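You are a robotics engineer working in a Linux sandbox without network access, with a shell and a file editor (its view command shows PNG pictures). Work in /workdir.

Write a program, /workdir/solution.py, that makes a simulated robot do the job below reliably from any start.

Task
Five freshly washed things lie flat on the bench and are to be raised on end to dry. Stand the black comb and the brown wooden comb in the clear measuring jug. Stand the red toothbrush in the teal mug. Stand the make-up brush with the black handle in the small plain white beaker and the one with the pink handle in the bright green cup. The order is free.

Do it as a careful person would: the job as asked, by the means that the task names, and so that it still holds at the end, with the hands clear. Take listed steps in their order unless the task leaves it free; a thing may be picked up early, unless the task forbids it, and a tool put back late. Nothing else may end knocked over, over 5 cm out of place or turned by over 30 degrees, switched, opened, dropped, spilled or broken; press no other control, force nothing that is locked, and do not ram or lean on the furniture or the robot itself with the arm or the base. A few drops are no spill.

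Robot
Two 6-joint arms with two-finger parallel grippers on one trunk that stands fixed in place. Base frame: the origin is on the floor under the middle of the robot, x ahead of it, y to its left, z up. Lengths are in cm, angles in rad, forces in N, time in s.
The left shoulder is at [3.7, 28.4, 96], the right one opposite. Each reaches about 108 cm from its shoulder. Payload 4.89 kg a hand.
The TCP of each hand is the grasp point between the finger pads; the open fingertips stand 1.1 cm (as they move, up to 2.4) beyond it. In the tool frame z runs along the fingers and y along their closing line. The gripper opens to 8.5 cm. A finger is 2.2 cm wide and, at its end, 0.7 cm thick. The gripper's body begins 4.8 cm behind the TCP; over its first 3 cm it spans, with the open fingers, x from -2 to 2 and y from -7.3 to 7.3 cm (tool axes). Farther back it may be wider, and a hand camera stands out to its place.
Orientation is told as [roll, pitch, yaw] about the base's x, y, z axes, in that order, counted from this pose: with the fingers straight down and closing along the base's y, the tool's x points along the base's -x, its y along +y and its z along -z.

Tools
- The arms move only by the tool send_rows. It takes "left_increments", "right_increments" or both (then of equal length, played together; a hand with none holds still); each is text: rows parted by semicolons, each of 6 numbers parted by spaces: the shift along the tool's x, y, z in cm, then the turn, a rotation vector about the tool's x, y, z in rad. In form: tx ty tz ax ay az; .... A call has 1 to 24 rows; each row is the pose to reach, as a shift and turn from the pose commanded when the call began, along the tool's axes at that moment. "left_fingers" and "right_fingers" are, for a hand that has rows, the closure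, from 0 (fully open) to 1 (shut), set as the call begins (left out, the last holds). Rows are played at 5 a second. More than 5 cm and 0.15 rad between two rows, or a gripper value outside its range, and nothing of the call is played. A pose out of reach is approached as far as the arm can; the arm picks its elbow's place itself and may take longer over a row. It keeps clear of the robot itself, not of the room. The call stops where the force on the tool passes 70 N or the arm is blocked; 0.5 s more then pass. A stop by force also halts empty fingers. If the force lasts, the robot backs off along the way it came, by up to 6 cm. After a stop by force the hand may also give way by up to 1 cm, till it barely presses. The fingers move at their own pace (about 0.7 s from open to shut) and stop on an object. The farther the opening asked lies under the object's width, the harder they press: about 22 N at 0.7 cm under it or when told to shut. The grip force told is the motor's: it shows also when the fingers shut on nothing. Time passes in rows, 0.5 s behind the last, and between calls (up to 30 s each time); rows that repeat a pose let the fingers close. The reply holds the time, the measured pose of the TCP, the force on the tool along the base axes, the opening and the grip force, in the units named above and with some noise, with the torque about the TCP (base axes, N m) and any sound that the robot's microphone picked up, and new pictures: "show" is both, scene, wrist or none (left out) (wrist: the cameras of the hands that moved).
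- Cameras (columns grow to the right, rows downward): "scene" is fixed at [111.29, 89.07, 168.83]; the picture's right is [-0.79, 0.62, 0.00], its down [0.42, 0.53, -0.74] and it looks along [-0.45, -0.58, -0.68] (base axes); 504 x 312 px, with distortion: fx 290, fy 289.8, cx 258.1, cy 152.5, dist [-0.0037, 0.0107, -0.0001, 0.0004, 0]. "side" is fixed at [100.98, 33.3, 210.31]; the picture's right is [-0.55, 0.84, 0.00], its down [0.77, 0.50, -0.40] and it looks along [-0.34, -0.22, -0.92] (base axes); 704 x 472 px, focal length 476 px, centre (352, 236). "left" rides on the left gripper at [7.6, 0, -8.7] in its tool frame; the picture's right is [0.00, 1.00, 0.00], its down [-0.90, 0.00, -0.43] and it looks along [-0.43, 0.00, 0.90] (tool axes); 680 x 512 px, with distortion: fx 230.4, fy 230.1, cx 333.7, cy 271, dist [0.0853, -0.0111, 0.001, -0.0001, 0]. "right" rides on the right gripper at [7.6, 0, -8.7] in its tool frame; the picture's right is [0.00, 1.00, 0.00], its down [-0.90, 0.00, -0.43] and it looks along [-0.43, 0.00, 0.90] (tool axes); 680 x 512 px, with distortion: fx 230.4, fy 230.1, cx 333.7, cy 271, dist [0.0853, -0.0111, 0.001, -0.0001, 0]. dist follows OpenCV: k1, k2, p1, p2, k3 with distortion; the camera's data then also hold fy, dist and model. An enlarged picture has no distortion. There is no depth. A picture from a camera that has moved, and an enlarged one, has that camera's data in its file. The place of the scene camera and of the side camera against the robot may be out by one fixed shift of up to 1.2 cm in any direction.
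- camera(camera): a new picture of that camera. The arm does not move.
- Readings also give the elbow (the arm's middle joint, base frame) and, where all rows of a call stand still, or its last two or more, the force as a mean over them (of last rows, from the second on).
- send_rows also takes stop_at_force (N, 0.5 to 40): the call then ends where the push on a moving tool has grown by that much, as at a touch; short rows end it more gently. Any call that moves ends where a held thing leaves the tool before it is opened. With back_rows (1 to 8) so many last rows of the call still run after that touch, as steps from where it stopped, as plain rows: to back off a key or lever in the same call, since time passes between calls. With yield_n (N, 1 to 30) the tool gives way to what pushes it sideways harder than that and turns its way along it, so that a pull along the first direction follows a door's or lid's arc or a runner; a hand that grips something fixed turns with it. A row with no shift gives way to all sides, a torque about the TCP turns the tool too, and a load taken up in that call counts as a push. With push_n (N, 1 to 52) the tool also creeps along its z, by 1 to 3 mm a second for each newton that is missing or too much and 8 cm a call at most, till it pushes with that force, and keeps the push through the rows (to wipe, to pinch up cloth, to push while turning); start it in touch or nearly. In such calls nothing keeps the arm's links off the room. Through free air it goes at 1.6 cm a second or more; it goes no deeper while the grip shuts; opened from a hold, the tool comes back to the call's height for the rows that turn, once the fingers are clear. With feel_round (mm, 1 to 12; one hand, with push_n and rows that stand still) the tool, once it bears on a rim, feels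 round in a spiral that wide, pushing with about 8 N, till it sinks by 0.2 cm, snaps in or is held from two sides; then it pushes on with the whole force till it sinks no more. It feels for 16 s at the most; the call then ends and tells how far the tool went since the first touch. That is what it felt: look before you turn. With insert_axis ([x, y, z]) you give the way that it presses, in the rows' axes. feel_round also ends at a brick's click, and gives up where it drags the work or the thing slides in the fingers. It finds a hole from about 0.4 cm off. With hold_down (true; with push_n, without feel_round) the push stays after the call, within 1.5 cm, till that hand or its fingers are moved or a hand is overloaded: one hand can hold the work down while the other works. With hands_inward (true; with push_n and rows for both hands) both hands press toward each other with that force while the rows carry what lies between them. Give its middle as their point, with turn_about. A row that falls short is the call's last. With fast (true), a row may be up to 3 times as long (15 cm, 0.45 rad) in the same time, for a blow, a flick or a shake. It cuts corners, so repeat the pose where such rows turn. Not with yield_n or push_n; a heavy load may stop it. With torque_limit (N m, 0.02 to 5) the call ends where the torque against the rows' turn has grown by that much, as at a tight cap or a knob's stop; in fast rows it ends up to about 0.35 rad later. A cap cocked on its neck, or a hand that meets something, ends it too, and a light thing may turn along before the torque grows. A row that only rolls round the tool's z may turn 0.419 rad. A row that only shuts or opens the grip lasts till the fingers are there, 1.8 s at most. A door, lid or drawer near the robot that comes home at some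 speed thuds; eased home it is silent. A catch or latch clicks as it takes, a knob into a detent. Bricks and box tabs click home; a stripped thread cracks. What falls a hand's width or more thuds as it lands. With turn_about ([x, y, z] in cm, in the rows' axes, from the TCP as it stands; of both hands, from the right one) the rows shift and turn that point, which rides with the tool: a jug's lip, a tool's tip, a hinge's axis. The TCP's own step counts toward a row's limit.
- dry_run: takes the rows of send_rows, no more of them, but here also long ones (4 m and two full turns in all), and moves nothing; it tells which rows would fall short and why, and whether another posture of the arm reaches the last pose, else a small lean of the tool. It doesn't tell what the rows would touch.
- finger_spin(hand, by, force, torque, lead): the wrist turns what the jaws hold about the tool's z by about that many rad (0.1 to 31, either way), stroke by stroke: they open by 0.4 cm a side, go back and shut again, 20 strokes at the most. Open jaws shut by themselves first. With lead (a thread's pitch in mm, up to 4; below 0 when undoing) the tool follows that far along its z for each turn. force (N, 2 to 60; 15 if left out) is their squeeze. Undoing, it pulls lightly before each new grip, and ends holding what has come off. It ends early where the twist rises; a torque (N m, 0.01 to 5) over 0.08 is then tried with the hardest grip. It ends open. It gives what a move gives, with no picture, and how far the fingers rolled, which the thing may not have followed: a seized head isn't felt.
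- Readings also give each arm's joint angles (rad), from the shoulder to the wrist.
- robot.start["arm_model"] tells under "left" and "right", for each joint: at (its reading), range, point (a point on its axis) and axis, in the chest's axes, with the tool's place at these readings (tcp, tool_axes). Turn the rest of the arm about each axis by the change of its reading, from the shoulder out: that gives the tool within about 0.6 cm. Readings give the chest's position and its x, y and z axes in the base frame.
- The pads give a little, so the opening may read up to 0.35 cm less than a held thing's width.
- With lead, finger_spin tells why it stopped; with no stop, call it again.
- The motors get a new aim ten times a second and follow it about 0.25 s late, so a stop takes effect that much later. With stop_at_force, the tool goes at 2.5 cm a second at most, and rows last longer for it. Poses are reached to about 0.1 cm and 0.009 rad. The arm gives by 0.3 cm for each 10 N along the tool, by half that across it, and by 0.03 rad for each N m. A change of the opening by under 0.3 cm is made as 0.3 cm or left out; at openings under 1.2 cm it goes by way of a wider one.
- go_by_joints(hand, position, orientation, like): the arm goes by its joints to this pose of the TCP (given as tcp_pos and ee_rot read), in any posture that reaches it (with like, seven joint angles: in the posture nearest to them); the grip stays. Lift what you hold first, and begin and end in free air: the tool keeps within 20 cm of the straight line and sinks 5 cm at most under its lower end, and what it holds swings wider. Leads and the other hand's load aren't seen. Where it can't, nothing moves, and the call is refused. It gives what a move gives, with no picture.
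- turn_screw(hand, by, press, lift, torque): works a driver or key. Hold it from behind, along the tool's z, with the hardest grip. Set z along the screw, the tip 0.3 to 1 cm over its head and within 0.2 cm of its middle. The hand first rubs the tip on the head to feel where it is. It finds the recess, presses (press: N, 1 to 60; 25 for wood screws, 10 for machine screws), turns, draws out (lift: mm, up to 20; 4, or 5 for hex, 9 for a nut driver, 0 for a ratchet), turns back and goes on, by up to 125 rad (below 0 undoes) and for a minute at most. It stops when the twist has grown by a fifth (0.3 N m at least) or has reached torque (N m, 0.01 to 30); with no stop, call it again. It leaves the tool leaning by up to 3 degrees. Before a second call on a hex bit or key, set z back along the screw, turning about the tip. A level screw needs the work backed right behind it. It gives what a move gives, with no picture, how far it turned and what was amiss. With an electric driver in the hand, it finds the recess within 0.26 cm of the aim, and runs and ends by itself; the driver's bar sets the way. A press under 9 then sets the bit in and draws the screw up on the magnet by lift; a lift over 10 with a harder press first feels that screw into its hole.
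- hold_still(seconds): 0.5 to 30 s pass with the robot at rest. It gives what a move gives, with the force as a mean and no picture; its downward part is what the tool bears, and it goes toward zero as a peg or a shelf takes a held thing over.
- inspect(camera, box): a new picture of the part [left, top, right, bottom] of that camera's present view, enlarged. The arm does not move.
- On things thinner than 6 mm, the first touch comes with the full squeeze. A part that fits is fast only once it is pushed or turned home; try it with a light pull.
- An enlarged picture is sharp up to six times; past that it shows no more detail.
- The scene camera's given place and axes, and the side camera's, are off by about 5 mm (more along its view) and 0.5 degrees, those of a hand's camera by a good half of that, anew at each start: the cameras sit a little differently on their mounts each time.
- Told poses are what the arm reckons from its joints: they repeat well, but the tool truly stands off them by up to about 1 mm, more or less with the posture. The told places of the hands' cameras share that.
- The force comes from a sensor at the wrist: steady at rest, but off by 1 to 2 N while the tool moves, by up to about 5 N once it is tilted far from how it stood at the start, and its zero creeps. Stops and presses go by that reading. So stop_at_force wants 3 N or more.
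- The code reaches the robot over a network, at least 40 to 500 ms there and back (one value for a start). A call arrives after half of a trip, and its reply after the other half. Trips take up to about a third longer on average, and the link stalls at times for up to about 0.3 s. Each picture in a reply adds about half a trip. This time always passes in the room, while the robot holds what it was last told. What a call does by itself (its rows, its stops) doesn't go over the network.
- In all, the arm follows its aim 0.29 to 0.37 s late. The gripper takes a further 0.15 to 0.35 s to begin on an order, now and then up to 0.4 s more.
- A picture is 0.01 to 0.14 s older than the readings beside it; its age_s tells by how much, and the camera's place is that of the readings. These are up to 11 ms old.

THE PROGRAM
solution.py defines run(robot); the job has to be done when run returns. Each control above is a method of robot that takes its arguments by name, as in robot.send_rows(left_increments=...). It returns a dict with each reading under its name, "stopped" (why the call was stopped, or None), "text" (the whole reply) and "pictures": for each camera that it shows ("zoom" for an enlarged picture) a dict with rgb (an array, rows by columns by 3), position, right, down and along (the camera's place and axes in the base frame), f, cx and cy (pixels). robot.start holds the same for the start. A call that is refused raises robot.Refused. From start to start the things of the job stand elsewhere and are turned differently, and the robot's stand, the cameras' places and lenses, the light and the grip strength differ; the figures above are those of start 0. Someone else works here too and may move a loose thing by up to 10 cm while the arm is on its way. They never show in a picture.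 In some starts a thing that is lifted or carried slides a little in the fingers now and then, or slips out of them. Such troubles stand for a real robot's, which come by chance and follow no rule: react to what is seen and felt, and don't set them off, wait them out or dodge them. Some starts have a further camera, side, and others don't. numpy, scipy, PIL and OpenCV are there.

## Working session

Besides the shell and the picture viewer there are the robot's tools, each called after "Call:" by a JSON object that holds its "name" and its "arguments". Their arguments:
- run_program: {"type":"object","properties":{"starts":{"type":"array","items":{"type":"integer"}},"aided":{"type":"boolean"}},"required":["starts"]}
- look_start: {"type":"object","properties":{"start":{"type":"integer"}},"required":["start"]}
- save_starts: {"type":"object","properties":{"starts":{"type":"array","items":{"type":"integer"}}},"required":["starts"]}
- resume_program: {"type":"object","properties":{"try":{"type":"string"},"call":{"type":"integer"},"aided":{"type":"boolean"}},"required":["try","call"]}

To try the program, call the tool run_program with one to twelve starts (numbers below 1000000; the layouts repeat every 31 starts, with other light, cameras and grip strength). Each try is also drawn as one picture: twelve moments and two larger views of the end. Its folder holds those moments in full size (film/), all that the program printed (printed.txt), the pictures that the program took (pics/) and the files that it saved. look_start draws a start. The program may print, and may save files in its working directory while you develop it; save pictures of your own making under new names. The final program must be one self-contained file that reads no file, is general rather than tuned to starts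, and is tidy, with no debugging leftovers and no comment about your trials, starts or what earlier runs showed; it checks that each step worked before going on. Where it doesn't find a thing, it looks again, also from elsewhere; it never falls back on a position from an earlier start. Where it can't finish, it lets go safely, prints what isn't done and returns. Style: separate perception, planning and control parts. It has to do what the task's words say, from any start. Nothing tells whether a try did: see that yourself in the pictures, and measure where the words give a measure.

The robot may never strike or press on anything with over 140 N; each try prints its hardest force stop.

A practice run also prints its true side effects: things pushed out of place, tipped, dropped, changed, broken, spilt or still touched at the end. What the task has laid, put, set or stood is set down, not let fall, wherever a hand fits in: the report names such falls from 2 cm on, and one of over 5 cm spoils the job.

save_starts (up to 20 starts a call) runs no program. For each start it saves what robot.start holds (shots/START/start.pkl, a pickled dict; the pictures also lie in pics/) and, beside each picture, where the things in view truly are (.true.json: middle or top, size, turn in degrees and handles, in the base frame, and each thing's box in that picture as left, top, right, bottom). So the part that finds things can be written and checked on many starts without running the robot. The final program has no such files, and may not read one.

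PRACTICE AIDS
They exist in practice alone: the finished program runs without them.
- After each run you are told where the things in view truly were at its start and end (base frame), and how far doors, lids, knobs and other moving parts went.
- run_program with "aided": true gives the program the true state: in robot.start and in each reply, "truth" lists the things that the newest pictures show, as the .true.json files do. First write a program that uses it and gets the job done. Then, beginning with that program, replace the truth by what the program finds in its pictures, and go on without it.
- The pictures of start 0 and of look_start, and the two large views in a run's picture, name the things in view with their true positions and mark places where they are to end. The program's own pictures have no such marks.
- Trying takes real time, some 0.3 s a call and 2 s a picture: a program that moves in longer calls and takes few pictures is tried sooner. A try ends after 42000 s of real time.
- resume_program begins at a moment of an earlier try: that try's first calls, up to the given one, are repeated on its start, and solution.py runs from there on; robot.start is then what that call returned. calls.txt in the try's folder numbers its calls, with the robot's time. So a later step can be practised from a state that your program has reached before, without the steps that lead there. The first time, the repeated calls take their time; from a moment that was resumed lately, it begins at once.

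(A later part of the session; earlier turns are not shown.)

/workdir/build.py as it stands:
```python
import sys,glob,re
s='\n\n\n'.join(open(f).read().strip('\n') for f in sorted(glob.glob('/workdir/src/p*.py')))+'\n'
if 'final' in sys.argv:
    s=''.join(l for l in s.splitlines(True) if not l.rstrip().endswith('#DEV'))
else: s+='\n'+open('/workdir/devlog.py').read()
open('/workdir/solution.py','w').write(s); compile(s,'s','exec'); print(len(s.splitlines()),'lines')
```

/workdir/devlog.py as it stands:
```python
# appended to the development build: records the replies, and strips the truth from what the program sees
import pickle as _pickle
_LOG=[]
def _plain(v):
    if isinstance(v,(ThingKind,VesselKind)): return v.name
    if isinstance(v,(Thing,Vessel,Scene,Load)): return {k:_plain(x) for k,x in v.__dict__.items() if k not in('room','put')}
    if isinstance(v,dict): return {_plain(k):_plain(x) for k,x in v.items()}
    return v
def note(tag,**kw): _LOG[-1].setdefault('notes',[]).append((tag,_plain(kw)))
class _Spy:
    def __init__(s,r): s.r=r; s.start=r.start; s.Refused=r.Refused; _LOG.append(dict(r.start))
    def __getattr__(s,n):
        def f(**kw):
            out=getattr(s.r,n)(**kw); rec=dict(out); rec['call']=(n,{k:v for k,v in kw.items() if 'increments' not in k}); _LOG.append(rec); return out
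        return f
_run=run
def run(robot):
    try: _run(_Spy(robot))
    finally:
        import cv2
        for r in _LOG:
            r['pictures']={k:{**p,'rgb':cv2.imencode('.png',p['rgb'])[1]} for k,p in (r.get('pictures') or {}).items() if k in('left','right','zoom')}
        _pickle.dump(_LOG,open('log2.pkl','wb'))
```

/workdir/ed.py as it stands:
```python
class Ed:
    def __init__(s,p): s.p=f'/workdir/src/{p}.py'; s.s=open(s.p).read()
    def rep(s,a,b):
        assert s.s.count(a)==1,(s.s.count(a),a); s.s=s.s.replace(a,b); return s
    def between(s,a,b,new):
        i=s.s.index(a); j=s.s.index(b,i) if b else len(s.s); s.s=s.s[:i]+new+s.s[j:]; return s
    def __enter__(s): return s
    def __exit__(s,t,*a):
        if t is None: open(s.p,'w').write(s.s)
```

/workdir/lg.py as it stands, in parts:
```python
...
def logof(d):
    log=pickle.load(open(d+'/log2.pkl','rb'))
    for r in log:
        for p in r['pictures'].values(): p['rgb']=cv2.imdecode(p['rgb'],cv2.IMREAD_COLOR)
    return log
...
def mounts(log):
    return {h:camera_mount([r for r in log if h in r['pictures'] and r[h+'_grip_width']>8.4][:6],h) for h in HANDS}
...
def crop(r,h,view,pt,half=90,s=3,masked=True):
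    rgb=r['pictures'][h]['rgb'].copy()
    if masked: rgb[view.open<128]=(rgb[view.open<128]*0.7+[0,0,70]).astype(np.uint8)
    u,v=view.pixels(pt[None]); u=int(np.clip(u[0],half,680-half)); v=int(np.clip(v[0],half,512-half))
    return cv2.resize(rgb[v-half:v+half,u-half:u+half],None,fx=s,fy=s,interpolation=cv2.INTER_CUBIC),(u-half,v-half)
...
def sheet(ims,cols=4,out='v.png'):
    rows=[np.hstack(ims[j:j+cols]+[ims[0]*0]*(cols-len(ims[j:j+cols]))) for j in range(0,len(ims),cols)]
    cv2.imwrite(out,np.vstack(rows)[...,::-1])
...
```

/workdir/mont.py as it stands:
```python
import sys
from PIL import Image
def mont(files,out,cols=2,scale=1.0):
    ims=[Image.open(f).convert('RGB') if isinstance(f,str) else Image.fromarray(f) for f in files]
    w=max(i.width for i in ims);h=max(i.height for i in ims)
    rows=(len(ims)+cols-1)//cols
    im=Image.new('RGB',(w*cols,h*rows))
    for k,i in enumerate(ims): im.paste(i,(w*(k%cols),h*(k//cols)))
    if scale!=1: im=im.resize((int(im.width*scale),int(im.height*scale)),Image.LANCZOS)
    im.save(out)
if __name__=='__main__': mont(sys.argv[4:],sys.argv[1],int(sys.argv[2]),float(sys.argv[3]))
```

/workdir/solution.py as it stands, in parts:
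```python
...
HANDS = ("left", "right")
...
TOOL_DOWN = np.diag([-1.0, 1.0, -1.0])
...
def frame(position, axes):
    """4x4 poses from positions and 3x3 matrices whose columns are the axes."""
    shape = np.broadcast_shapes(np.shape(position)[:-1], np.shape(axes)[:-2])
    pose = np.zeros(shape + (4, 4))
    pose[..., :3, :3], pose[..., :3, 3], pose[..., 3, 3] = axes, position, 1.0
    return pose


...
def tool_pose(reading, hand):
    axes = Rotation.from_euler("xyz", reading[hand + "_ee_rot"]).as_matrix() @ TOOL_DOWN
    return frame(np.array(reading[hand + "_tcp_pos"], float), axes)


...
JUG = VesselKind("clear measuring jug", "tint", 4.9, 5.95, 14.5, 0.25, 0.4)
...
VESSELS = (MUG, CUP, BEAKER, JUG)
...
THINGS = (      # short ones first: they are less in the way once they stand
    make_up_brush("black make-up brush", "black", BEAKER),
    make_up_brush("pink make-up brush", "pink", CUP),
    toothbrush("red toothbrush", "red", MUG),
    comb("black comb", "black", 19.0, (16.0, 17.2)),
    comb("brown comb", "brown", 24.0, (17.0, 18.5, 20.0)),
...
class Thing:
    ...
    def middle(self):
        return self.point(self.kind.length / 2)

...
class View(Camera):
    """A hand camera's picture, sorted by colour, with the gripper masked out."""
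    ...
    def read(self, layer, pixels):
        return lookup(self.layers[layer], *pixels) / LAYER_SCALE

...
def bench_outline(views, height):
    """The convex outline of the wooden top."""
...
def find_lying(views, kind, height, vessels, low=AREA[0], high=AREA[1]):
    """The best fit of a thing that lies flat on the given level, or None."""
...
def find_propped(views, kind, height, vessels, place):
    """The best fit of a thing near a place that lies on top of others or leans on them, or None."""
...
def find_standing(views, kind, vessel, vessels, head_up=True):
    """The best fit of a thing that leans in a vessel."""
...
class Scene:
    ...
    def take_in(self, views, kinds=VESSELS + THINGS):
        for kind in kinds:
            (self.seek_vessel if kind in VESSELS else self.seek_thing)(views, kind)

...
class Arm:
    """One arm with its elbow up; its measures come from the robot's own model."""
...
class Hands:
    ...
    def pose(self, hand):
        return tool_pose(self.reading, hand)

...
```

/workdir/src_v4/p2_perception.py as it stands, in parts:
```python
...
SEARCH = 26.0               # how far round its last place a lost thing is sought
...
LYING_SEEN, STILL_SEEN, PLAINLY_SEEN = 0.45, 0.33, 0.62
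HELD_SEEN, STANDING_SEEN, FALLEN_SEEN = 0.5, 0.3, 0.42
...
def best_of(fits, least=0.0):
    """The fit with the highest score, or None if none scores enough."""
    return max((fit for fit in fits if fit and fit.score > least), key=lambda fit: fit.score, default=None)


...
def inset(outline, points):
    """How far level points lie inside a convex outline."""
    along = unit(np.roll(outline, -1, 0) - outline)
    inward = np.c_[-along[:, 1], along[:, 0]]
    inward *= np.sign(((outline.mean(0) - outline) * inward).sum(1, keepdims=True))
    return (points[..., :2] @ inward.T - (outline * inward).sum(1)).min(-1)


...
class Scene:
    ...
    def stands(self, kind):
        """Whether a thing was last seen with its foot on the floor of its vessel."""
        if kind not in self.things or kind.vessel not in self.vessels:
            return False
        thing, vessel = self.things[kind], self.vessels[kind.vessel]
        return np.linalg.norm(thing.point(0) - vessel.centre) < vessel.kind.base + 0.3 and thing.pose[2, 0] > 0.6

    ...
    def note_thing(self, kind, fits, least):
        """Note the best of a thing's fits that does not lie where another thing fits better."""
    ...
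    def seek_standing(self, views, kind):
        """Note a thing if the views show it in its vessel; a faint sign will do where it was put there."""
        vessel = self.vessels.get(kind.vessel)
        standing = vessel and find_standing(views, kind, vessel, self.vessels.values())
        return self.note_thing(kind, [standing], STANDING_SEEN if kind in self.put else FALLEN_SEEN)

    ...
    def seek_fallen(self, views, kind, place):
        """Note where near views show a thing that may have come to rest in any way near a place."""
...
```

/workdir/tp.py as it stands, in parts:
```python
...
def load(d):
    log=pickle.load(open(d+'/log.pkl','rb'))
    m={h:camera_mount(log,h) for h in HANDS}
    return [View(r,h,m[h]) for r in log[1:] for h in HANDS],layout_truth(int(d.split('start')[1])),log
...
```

View /workdir/runs/028_start1016/film.png

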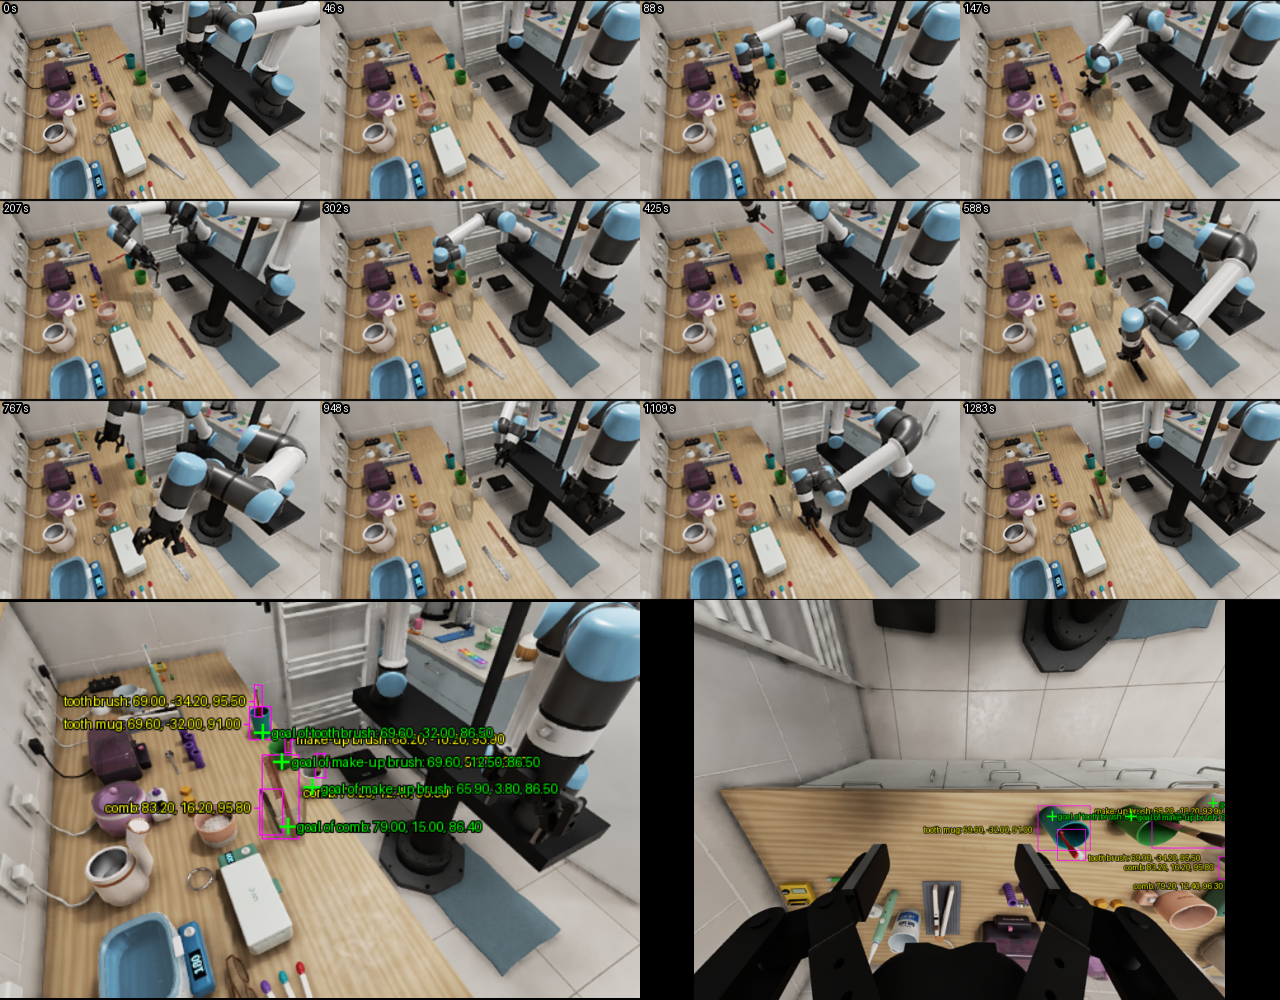

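View /workdir/runs/028_start1018/film.png

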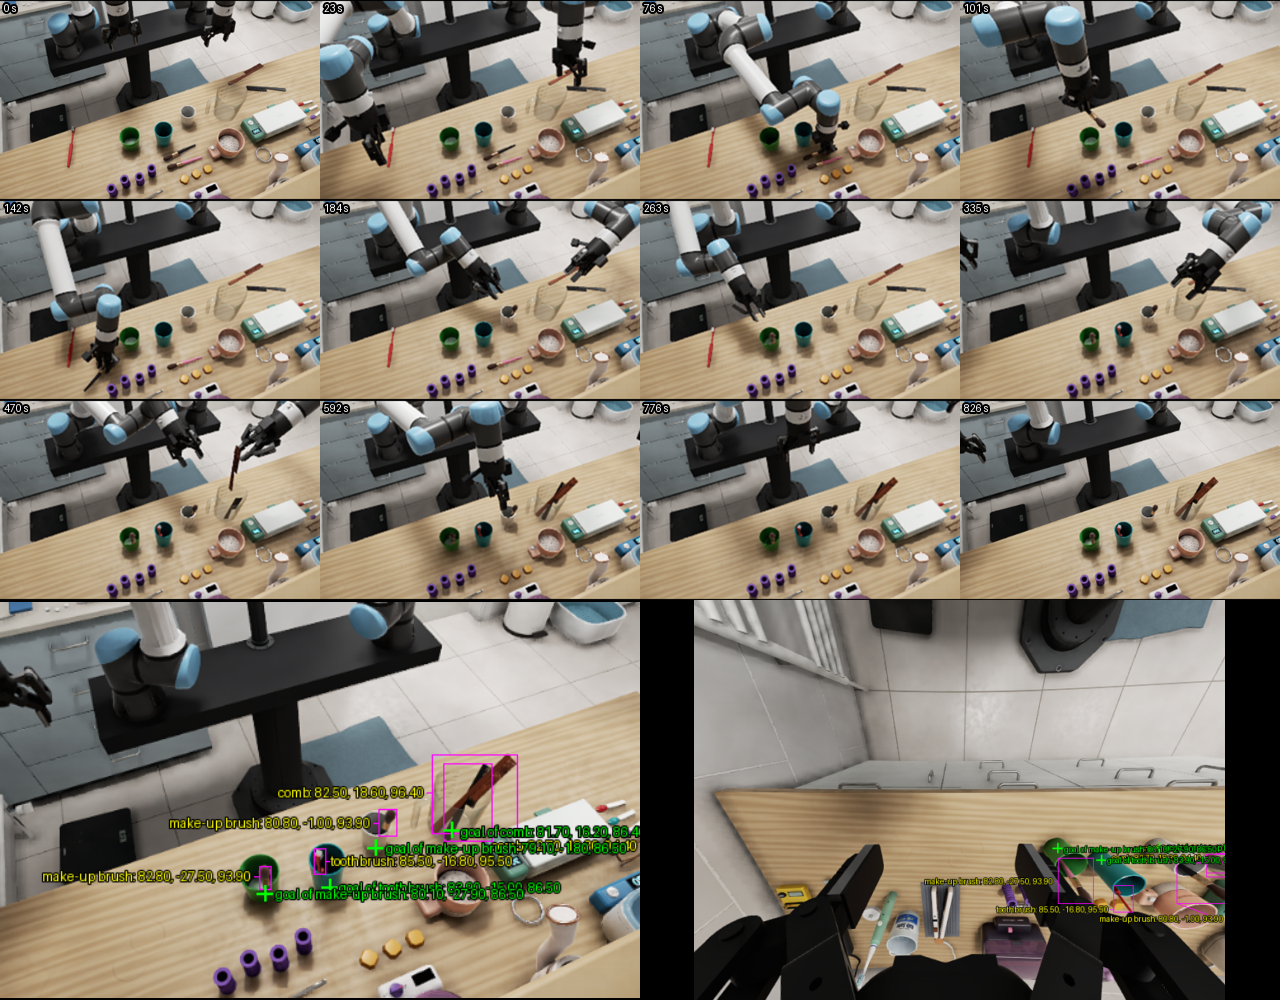

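```bash
cd /workdir && python3 build.py && ls runs/028_start1018/pics | grep png | awk -F_ '{printf "%s%s ", $1, substr($2,1,1)}' | tail -c 700; ls runs/028_start1018/pics | tail -3; cat runs/028_start1018/pics/$(ls runs/028_start1018/pics | grep json | tail -1) | head -c 600
```

```text
2021 lines
000l 000r 000s 000s 002l 002r 005l 005r 008l 008r 011l 011r 013l 013r 028r 032r 060r 064r 077l 077r 079l 079r 088l 088r 093r 096r 110l 110r 112l 112r 120l 120r 125r 128r 141l 141r 143l 143r 151l 151r 158l 162l 175l 175r 177l 177r 186l 186r 191l 194l 208l 208r 210l 210r 218l 218r 224l 224r 226l 226r 228l 228r 230l 230r 233l 233r 236r 239r 243r 246l 246r 248l 248r 250l 250r 253l 253r 255l 255r 258r 261r 265r 268r 271r 277r 280r 285r 288l 294l 296l 301l 304l 309l 314l 314r 316l 316r 319l 319r 321l 321r 323l 323r 326l 328l 330l 328_left.png
330_left.json
330_left.png
{"position": [38.67, 44.28, 106.42], "right": [-0.847, 0.2354, -0.4765], "down": [0.4088, 0.8615, -0.3012], "along": [0.3397, -0.45, -0.8259], "f": 230.4, "cx": 333.7, "cy": 271.0, "fy": 230.1, "dist": [0.0853, -0.0111, 0.001, -0.0001, 0], "model": "radial", "age_s": 0.095}
```

Call:
{"name": "run_program", "arguments": {"starts": [1018], "aided": true}}

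```text
start 1018: the program ran to its end; ended at 519 s after 191 calls; force stops 0; side effects: none; picture: runs/029_start1018/film.png
truly, at the start (base frame, cm): toothbrush middle [71.3, -51.2, 86.7], turned 163.0 degrees; tooth mug top [83.9, -15.0, 86.5], turned 169.0 degrees; comb middle [78.0, 42.2, 86.2], turned 62.0 degrees; bench jug top [81.7, 16.2, 86.4], turned -96.0 degrees; comb middle [65.5, 38.7, 86.2], turned -80.0 degrees; make-up brush middle [91.3, -11.0, 87.0], turned -86.0 degrees; rinse beaker top [79.0, -1.8, 86.5], turned -17.0 degrees; make-up brush middle [96.2, -11.0, 87.0], turned -95.0 degrees; soda cup top [80.0, -27.9, 86.5], turned 82.0 degrees; bench jug middle [81.5, 14.7, 93.2], turned -96.0 degrees; rinsing beaker middle [79.0, -1.8, 90.0], turned -17.0 degrees; ultraviolet steriliser box start button middle [92.8, 20.9, 91.2], slid to -0.0 (shut 0.0, open 0.3); weighing cup middle [80.0, -27.9, 89.8], turned 82.0 degrees; tooth mug middle [83.9, -15.0, 91.0], turned 169.0 degrees; ultraviolet steriliser box lid middle [94.9, 34.0, 91.7], turned to -0.0 degrees (shut 0.0, open 100.0); ultraviolet steriliser box middle [95.0, 31.6, 88.5], turned -90.0 degrees
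truly, at the end (base frame, cm): toothbrush middle [85.3, -12.9, 95.5], turned 56.0 degrees; tooth mug top [84.0, -14.9, 86.5], turned 171.0 degrees; comb middle [86.2, 14.9, 95.8], turned 165.0 degrees; bench jug top [81.8, 16.3, 86.4], turned -97.0 degrees; comb middle [81.9, 11.5, 98.2], turned 89.0 degrees; make-up brush middle [81.1, -0.8, 93.8], turned 32.0 degrees; rinse beaker top [79.5, -1.6, 86.5], turned -17.0 degrees; make-up brush middle [82.8, -27.5, 93.9], turned 13.0 degrees; soda cup top [80.1, -27.9, 86.5], turned 83.0 degrees
truly, parts that move: ultraviolet steriliser box start button slides from 0 (shut) to 3 (open) mm: -0 at the start, -0 to -0 on the way, -0 at the end; ultraviolet steriliser box lid turns from 0 (shut) to 100 (open) degrees: -0 at the start, -0 to -0 on the way, -0 at the end; brush washer pad turns from 0 (shut) to 360 (open) degrees: 0 at the start, 0 to 0 on the way, 0 at the end; brush washer switch slides from 0 (shut) to 18 (open) mm: 0 at the start, 0 to 0 on the way, 0 at the end; electric toothbrush power button slides from 0 (shut) to 3 (open) mm: -0 at the start, -0 to -0 on the way, -0 at the end; straightener arm turns from 0 (shut) to 9 (open) degrees: 9 at the start, 9 to 9 on the way, 9 at the end; wax warmer dial turns from 0 (shut) to 180 (open) degrees: 0 at the start, 0 to 0 on the way, 0 at the end; bench third top drawer slides from 0 (shut) to 400 (open) mm: 0 at the start, 0 to 0 on the way, 0 at the end
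survey 86.0 [0.64, 0.67, 0.61, 0.41] [('black m', 0.63, 0), ('pink ma', 0.73, 0), ('red too', 0.48, 0), ('black c', 0.75, 0), ('brown c', 0.87, 0)]
  probe [ 69. -41.] 86.04
  plan black make-up brush right [4.5 0.  0.1 0. ] False 7
  sight 0.69 0.1
black m t-0.02 t+0.02 h0.59 1.9 h0.61 0.1 v0.68 0.1 v0.61 0.1 st 0.63
pink ma t-0.02 h0.73 0.8 v0.73 0.3 v0.74 0.3 st 0.65
red too t+0.02 h0.50 1.0 v0.61 0.3 v0.58 0.2 st 0.45
black c t-0.01 h0.70 0.9 v0.36 0.2 v0.32 0.2 st 0.47
brown c t-0.01 h0.90 0.1 v0.38 0.1 v0.39 0.3 st 0.74
survey 86.04 [0.56, 0.59, 0.53, 0.36] [('black m', 0.63, 1), ('pink ma', 0.54, 1), ('red too', 0.52, 1), ('black c', 0.46, 1), ('brown c', 0.57, 1)]
All five things are seen standing in their vessels.
```

```bash
cd /workdir && cp final_v4.py solution.py && cat > t62.py <<'EOF'
exec(open('/workdir/lg.py').read())
import json
def cam_pose(p): 
    A=np.array([p['right'],p['down'],p['along']],float).T; u,_,v=np.linalg.svd(A); return frame(np.array(p['position'],float),u@v)
REF=logof('runs/029_start1018'); M=mounts(REF); REL={h:np.linalg.inv(cam_pose(REF[2]['pictures'][h]))@tool_pose(REF[2],h) for h in HANDS}; arms={h:Arm(REF[0],h) for h in HANDS}
def reading(d,n):
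    r={'pictures':{}}
    for h in HANDS:
        f=f'{d}/pics/{n:03d}_{h}'
        if glob.glob(f+'.png'):
            p=json.load(open(f+'.json')); p['rgb']=cv2.imread(f+'.png')[...,::-1].copy(); r['pictures'][h]=p; T=cam_pose(p)@REL[h]
            r[h+'_tcp_pos']=T[:3,3]; r[h+'_ee_rot']=Rotation.from_matrix(T[:3,:3]@TOOL_DOWN).as_euler('xyz'); r[h+'_grip_width']=8.5
    return r
def vs(*ns): return [View(r,h,M[h]) for n in ns for r in [reading('runs/028_start1018',n)] for h in r['pictures']]
def s(t): return t and (round(float(t.score),2),t.middle.round(1).tolist(),t.pose[:3,0].round(2).tolist())
if __name__=='__main__':
    V=vs(2,5,8,11,13); sc=Scene(86.04,bench_outline(V,86.04)); sc.take_in(V,VESSELS); jug=sc.vessels[JUG]; ves=sc.vessels.values()
    for name,ns in (('after black',(186,)),('after brown',(218,)),('survey1',(224,226,228,230,233)),('near1',(236,239,243)),('survey2',(246,248,250,253,255)),('near2',(258,261,265)),('survey3',(314,316,319,321,323)),('near3',(326,328,330))):
        V=vs(*ns); print(name,[v.eye.round().tolist() for v in V] if len(ns)==3 else '')
        for k in THINGS[3:]:
            print('  ',k.name,'st',s(find_standing(V,k,jug,ves)),'lying',s(find_lying(V,k,86.04,ves)))
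            if len(ns)==3: print('      down',s(find_standing(V,k,jug,ves,False)),'propped',s(find_propped(V,k,86.04,ves,jug.centre)))
    ims=[]
    for n in (236,239,243,326,328,330):
        r=reading('runs/028_start1018',n); h=list(r['pictures'])[0]; ims.append(crop(r,h,View(r,h,M[h]),jug.mouth,100,2)[0])
    sheet(ims,3)
EOF
python3 t62.py
```

```text
after black 
   black comb st (0.49, [86.1, 14.9, 96.0], [0.12, -0.05, 0.99]) lying (0.38, [59.1, 5.4, 86.3], [-0.49, 0.87, 0.0])
   brown comb st (0.11, [79.8, 16.2, 97.0], [-0.47, 0.12, 0.87]) lying (0.91, [65.1, 38.5, 86.3], [-0.18, 0.98, 0.0])
after brown 
   black comb st (0.39, [80.1, 17.4, 94.7], [-0.09, 0.51, 0.86]) lying (0.55, [61.5, 8.9, 86.3], [-0.0, 1.0, 0.0])
   brown comb st (0.61, [81.4, 18.0, 96.9], [-0.05, 0.5, 0.87]) lying (0.6, [92.2, 25.2, 86.3], [0.59, 0.81, 0.0])
survey1 
   black comb st (0.27, [82.0, 17.3, 94.7], [-0.25, 0.45, 0.86]) lying (0.42, [44.2, 7.4, 86.3], [0.05, -1.0, 0.0])
   brown comb st (0.54, [82.5, 18.5, 96.7], [-0.0, 0.53, 0.85]) lying (0.18, [105.2, 53.4, 86.3], [0.02, 1.0, 0.0])
near1 [[88.0, -61.0, 111.0], [83.0, -85.0, 110.0], [87.0, -38.0, 115.0]]
   black comb st None lying (0.3, [105.7, -57.1, 86.3], [-1.0, 0.01, 0.0])
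      down None propped None
   brown comb st None lying (0.17, [111.5, -31.6, 86.3], [-0.01, 1.0, 0.0])
      down None propped None
survey2 
   black comb st (0.27, [81.9, 17.3, 94.6], [-0.25, 0.46, 0.85]) lying (0.42, [44.3, 7.2, 86.3], [0.06, -1.0, 0.0])
   brown comb st (0.53, [82.6, 18.5, 96.7], [0.01, 0.53, 0.85]) lying (0.18, [105.3, 53.4, 86.3], [0.03, 1.0, 0.0])
near2 [[88.0, -61.0, 111.0], [83.0, -85.0, 110.0], [87.0, -38.0, 115.0]]
   black comb st None lying (0.31, [105.4, -57.1, 86.3], [-1.0, 0.01, 0.0])
      down None propped None
   brown comb st None lying (0.18, [111.5, -31.6, 86.3], [-0.01, 1.0, 0.0])
      down None propped None
survey3 
   black comb st (0.28, [82.1, 17.3, 94.7], [-0.26, 0.45, 0.86]) lying (0.35, [44.3, 12.0, 86.3], [0.03, 1.0, 0.0])
   brown comb st (0.53, [82.5, 18.5, 96.7], [-0.0, 0.53, 0.85]) lying (0.18, [105.3, 53.4, 86.3], [0.03, 1.0, 0.0])
near3 [[25.0, 22.0, 111.0], [60.0, 23.0, 111.0], [39.0, 44.0, 106.0]]
   black comb st (0.5, [82.8, 17.9, 94.6], [-0.19, 0.5, 0.85]) lying (0.56, [56.5, -49.6, 86.3], [-0.15, 0.99, 0.0])
      down (0.49, [82.8, 17.9, 94.6], [0.2, -0.49, -0.85]) propped (0.36, [91.4, 13.3, 92.2], [0.92, -0.4, 0.01])
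   brown comb st (0.35, [80.8, 18.4, 96.7], [-0.08, 0.53, 0.84]) lying (0.26, [99.7, 4.4, 86.3], [-0.92, 0.4, 0.0])
      down (0.24, [81.3, 18.5, 96.6], [0.05, -0.54, -0.84]) propped (0.4, [88.9, 9.8, 88.6], [0.82, -0.51, -0.27])
```

```bash
cd /workdir && cat > e16.py <<'EOF'
from ed import Ed
with Ed('p2_perception') as e:
    e.rep('''        """Note the best of a thing's fits that does not lie where another thing fits better."""
        others = [thing for thing in self.things.values() if thing.kind is not kind]
        thing = best_of([fit for fit in fits if fit and not any(
''','''        """Note the best of a thing's fits that is over the bench and not where another thing fits better."""
        others = [thing for thing in self.things.values() if thing.kind is not kind]
        thing = best_of([fit for fit in fits if fit and inset(self.outline, fit.ends).max() > 0 and not any(
''')
    e.rep('''        """Note where the views show a thing: in its vessel or flat on the bench."""
''','''        """Note where the views show a thing: in its vessel or flat on the bench.

        One that was put in its vessel may be screened there, so it has to show plainly anywhere else.
        """
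''')
    e.rep('''        lying = self.note_thing(kind, [find_lying(views, kind, self.height, self.vessels.values())], LYING_SEEN)
        if not lying and not stood:
''','''        lying = find_lying(views, kind, self.height, self.vessels.values())
        if not self.note_thing(kind, [lying], PLAINLY_SEEN if kind in self.put else LYING_SEEN) and not stood:
''')
    e.rep('''        vessels = self.vessels.values()
        flat = find_lying(views, kind, self.height, vessels, place[:2] - SEARCH, place[:2] + SEARCH)
        if self.note_thing(kind, [flat], PLAINLY_SEEN):
            return
''','''        self.things.pop(kind, None)
        vessels, standing = self.vessels.values(), self.seek_standing(views, kind)
        least = standing.score + 0.15 * (kind in self.put) if standing else 0
        flat = find_lying(views, kind, self.height, vessels, place[:2] - SEARCH, place[:2] + SEARCH)
        if self.note_thing(kind, [flat], max(least, PLAINLY_SEEN)):
            return
''')
    e.rep('''        if not self.note_thing(kind, [flat, propped, *fits], FALLEN_SEEN):
            self.seek_standing(views, kind)
''','''        self.note_thing(kind, [flat, propped, *fits], max(least, FALLEN_SEEN))
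''')
EOF
python3 e16.py && cat > t63.py <<'EOF'
from t62 import *
V=vs(2,5,8,11,13); sc=Scene(86.04,bench_outline(V,86.04)); sc.take_in(V); print('start',{k.name[:7]:s(t) for k,t in sc.things.items()})
for k,n in zip(THINGS,(88,120,151,186,218)):
    sc.things.pop(k); sc.put.add(k); sc.seek_standing(vs(n),k)
sc.take_in(vs(224,226,228,230,233)); print('survey',{k.name[:7]:(round(float(t.score),2),bool(sc.stands(k))) for k,t in sc.things.items()})
k=THINGS[3]; sc.seek_fallen(vs(326,328,330),k,np.array([86.1,14.9,86.04])); print(s(sc.things.get(k)),sc.stands(k))
EOF
python3 t63.py; grep -ln "seek_fallen" t*.py; cat faults.py
```

```text
start {'black m': (0.64, [91.6, -11.1, 86.9], [0.07, -1.0, 0.02]), 'pink ma': (0.73, [96.3, -11.1, 86.9], [-0.07, -1.0, 0.02]), 'red too': (0.5, [71.2, -51.5, 86.5], [-0.95, 0.3, 0.0]), 'black c': (0.75, [78.2, 42.1, 86.3], [-0.46, -0.89, 0.0]), 'brown c': (0.86, [65.7, 38.7, 86.3], [-0.18, 0.98, 0.0])}
survey {'black m': (0.59, True), 'pink ma': (0.54, True), 'red too': (0.54, True), 'brown c': (0.54, True)}
(0.5, [82.8, 17.9, 94.6], [-0.19, 0.5, 0.85]) True
t63.py
# development only: deliberate mishaps, to exercise the recovery code
import os as _os
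_S=int(_os.getcwd().split('start')[-1]); _done=set(); _insert=Job.insert
_PLAN={ 93:[('red too','wrong',CUP),('black c','moved',None)], 94:[('black m','wrong',MUG),('brown c','rim',None)],
        95:[('pink ma','rim',None),('red too','moved',None)], 96:[('red too','rim',None),('black c','rim',None)],
        97:[('black m','mid',None),('brown c','mid',None)], 98:[('pink ma','wrong',JUG),('red too','mid',None)],
        99:[('black m','rim',None),('pink ma','moved',None),('black c','mid',None)], 100:[('pink ma','mid',None),('brown c','moved',None),('red too','own',None)]}
def insert(self):
    load=self.load; hand=load.hand; kind=load.kind
    for name,what,arg in _PLAN.get(_S,[]):
        if kind.name.startswith(name) and name not in _done:
            _done.add(name); print('FAULT',name,what)
            if what=='moved':
                v=self.scene.vessels[kind.vessel]; self.scene.vessels[kind.vessel]=replace(v,centre=v.centre+[-3.5,-5,0]); break
            goal=plan_placing(Obstacles(self.scene),self.arms[hand],load,standing_goals(kind,self.scene.vessels[arg or kind.vessel]))
            over=goal.tool(load,goal.entry)
            if what=='mid':
                path,_=self.way(hand,over); self.hands.follow({hand:path[:34]},LADEN)
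            else:
                self.travel(hand,over)
                if what=='wrong': self.feel(hand,[goal.tool(load,0.8)])
                if what=='rim':
                    v=self.scene.vessels[kind.vessel]; foot=(over@load.hold)[:3,3]; out=unit((over@load.hold)[:3,0]*[1,1,0])
                    self.hands.move(hand,shifted(over,(v.centre+out*(v.kind.rim-0.1)-foot)*[1,1,0]),LADEN)
            self.check_grip(); self.hands.set_jaws(hand,5); self.load=None; note('slip',hand=hand,kind=kind)
            if what=='wrong': self.withdraw(hand)
            raise Setback('dropped on purpose')
    return _insert(self)
Job.insert=insert
```

View /workdir/v.png

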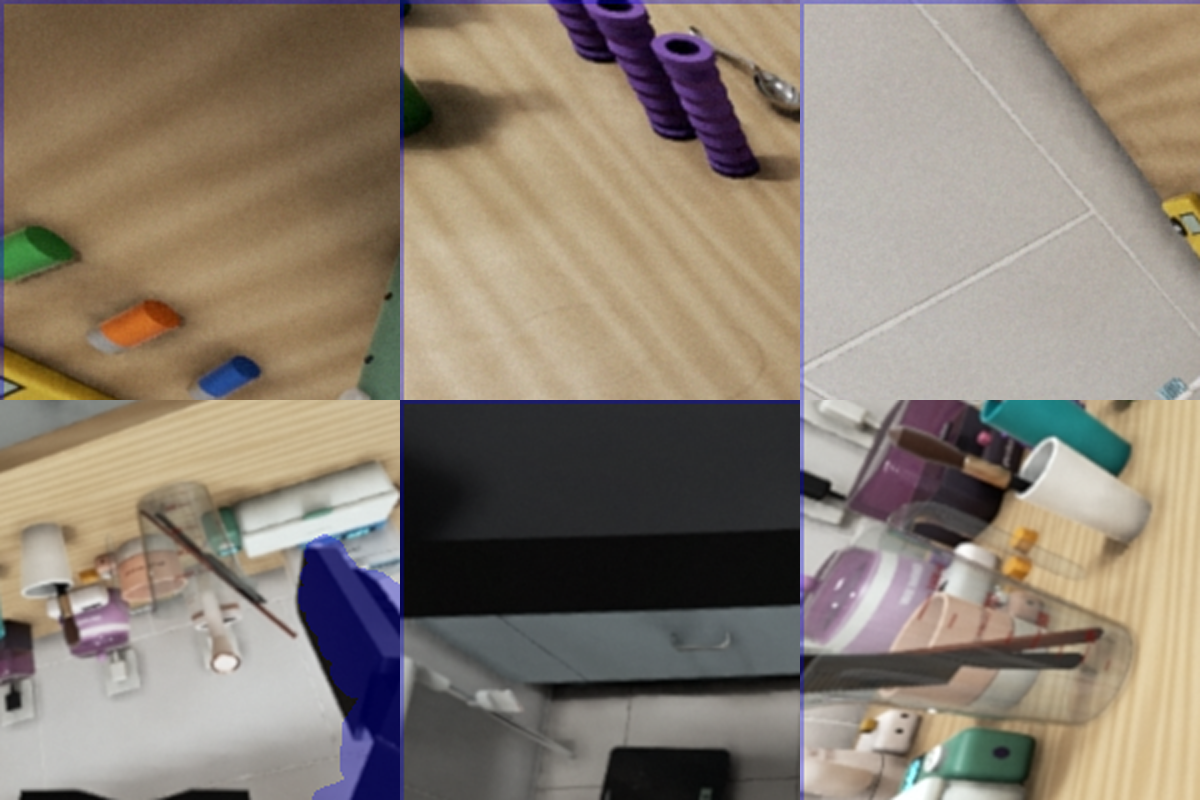

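```bash
cd /workdir; ls; md5sum solution.py final_v4.py; diff -r src src_v4; wc -l src/*
```

```text
a.txt
b.txt
ba.py
build.py
col.py
dev.py
devlog.py
e1.py
e10.py
e11.py
e12.py
e13.py
e14.py
e15.py
e16.py
e2.py
e3.py
e4.py
e5.py
e6.py
e7.py
e8.py
e9.py
ed.py
faults.py
fin.py
final_v2.py
final_v3.py
final_v4.py
lg.py
m1.png
m2.png
m_s.png
m_side0.png
m_side1.png
m_w.png
meas.py
mont.py
pics
probe_exp.py
probe_exp2.py
runs
scenes
shots
solution.py
src
src_v1
src_v2
src_v2b
src_v3
src_v4
start0
t10.py
t11.py
t12.py
t13.py
t14.py
t15.py
t16.py
t17.py
t18.py
t19.py
t2.py
t20.py
t21.py
t22.py
t23.py
t24.py
t25.py
t26.py
t27.py
t28.py
t29.py
t3.py
t30.py
t31.py
t32.py
t33.py
t34.py
t35.py
t36.py
t37.py
t38.py
t39.py
t4.py
t40.py
t41.py
t42.py
t43.py
t44.py
t45.py
t46.py
t47.py
t48.py
t49.py
t5.py
t50.py
t51.py
t52.py
t53.py
t54.py
t55.py
t56.py
t57.py
t58.py
t59.py
t6.py
t60.py
t61.py
t62.py
t63.py
t7.py
t8.py
t9.py
tab.py
tp.py
v.png
f39b9e7b2c0d8e7c778bd4f46e4c31b8  solution.py
f39b9e7b2c0d8e7c778bd4f46e4c31b8  final_v4.py
diff -r src/p2_perception.py src_v4/p2_perception.py
696c696
<         """Note the best of a thing's fits that is over the bench and not where another thing fits better."""
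---
>         """Note the best of a thing's fits that does not lie where another thing fits better."""
698c698
<         thing = best_of([fit for fit in fits if fit and inset(self.outline, fit.ends).max() > 0 and not any(
---
>         thing = best_of([fit for fit in fits if fit and not any(
711,714c711
<         """Note where the views show a thing: in its vessel or flat on the bench.
< 
<         One that was put in its vessel may be screened there, so it has to show plainly anywhere else.
<         """
---
>         """Note where the views show a thing: in its vessel or flat on the bench."""
719,720c716,717
<         lying = find_lying(views, kind, self.height, self.vessels.values())
<         if not self.note_thing(kind, [lying], PLAINLY_SEEN if kind in self.put else LYING_SEEN) and not stood:
---
>         lying = self.note_thing(kind, [find_lying(views, kind, self.height, self.vessels.values())], LYING_SEEN)
>         if not lying and not stood:
733,735c730
<         self.things.pop(kind, None)
<         vessels, standing = self.vessels.values(), self.seek_standing(views, kind)
<         least = standing.score + 0.15 * (kind in self.put) if standing else 0
---
>         vessels = self.vessels.values()
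737c732
<         if self.note_thing(kind, [flat], max(least, PLAINLY_SEEN)):
---
>         if self.note_thing(kind, [flat], PLAINLY_SEEN):
742c737,738
<         self.note_thing(kind, [flat, propped, *fits], max(least, FALLEN_SEEN))
---
>         if not self.note_thing(kind, [flat, propped, *fits], FALLEN_SEEN):
>             self.seek_standing(views, kind)
   77 src/p0_base.py
  227 src/p1_models.py
  764 src/p2_perception.py
  391 src/p3_planning.py
   82 src/p4_control.py
  457 src/p5_job.py
 1998 total
```

```bash
cd /workdir; cat build.py; cat faults.py
```

```text
import sys,glob,re
s='\n\n\n'.join(open(f).read().strip('\n') for f in sorted(glob.glob('/workdir/src/p*.py')))+'\n'
if 'final' in sys.argv:
    s=''.join(l for l in s.splitlines(True) if not l.rstrip().endswith('#DEV'))
else: s+='\n'+open('/workdir/devlog.py').read()
open('/workdir/solution.py','w').write(s); compile(s,'s','exec'); print(len(s.splitlines()),'lines')
# development only: deliberate mishaps, to exercise the recovery code
import os as _os
_S=int(_os.getcwd().split('start')[-1]); _done=set(); _insert=Job.insert
_PLAN={ 93:[('red too','wrong',CUP),('black c','moved',None)], 94:[('black m','wrong',MUG),('brown c','rim',None)],
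        95:[('pink ma','rim',None),('red too','moved',None)], 96:[('red too','rim',None),('black c','rim',None)],
        97:[('black m','mid',None),('brown c','mid',None)], 98:[('pink ma','wrong',JUG),('red too','mid',None)],
        99:[('black m','rim',None),('pink ma','moved',None),('black c','mid',None)], 100:[('pink ma','mid',None),('brown c','moved',None),('red too','own',None)]}
def insert(self):
    load=self.load; hand=load.hand; kind=load.kind
    for name,what,arg in _PLAN.get(_S,[]):
        if kind.name.startswith(name) and name not in _done:
            _done.add(name); print('FAULT',name,what)
            if what=='moved':
                v=self.scene.vessels[kind.vessel]; self.scene.vessels[kind.vessel]=replace(v,centre=v.centre+[-3.5,-5,0]); break
            goal=plan_placing(Obstacles(self.scene),self.arms[hand],load,standing_goals(kind,self.scene.vessels[arg or kind.vessel]))
            over=goal.tool(load,goal.entry)
            if what=='mid':
                path,_=self.way(hand,over); self.hands.follow({hand:path[:34]},LADEN)
            else:
                self.travel(hand,over)
                if what=='wrong': self.feel(hand,[goal.tool(load,0.8)])
                if what=='rim':
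                    v=self.scene.vessels[kind.vessel]; foot=(over@load.hold)[:3,3]; out=unit((over@load.hold)[:3,0]*[1,1,0])
                    self.hands.move(hand,shifted(over,(v.centre+out*(v.kind.rim-0.1)-foot)*[1,1,0]),LADEN)
            self.check_grip(); self.hands.set_jaws(hand,5); self.load=None; note('slip',hand=hand,kind=kind)
            if what=='wrong': self.withdraw(hand)
            raise Setback('dropped on purpose')
    return _insert(self)
Job.insert=insert
```

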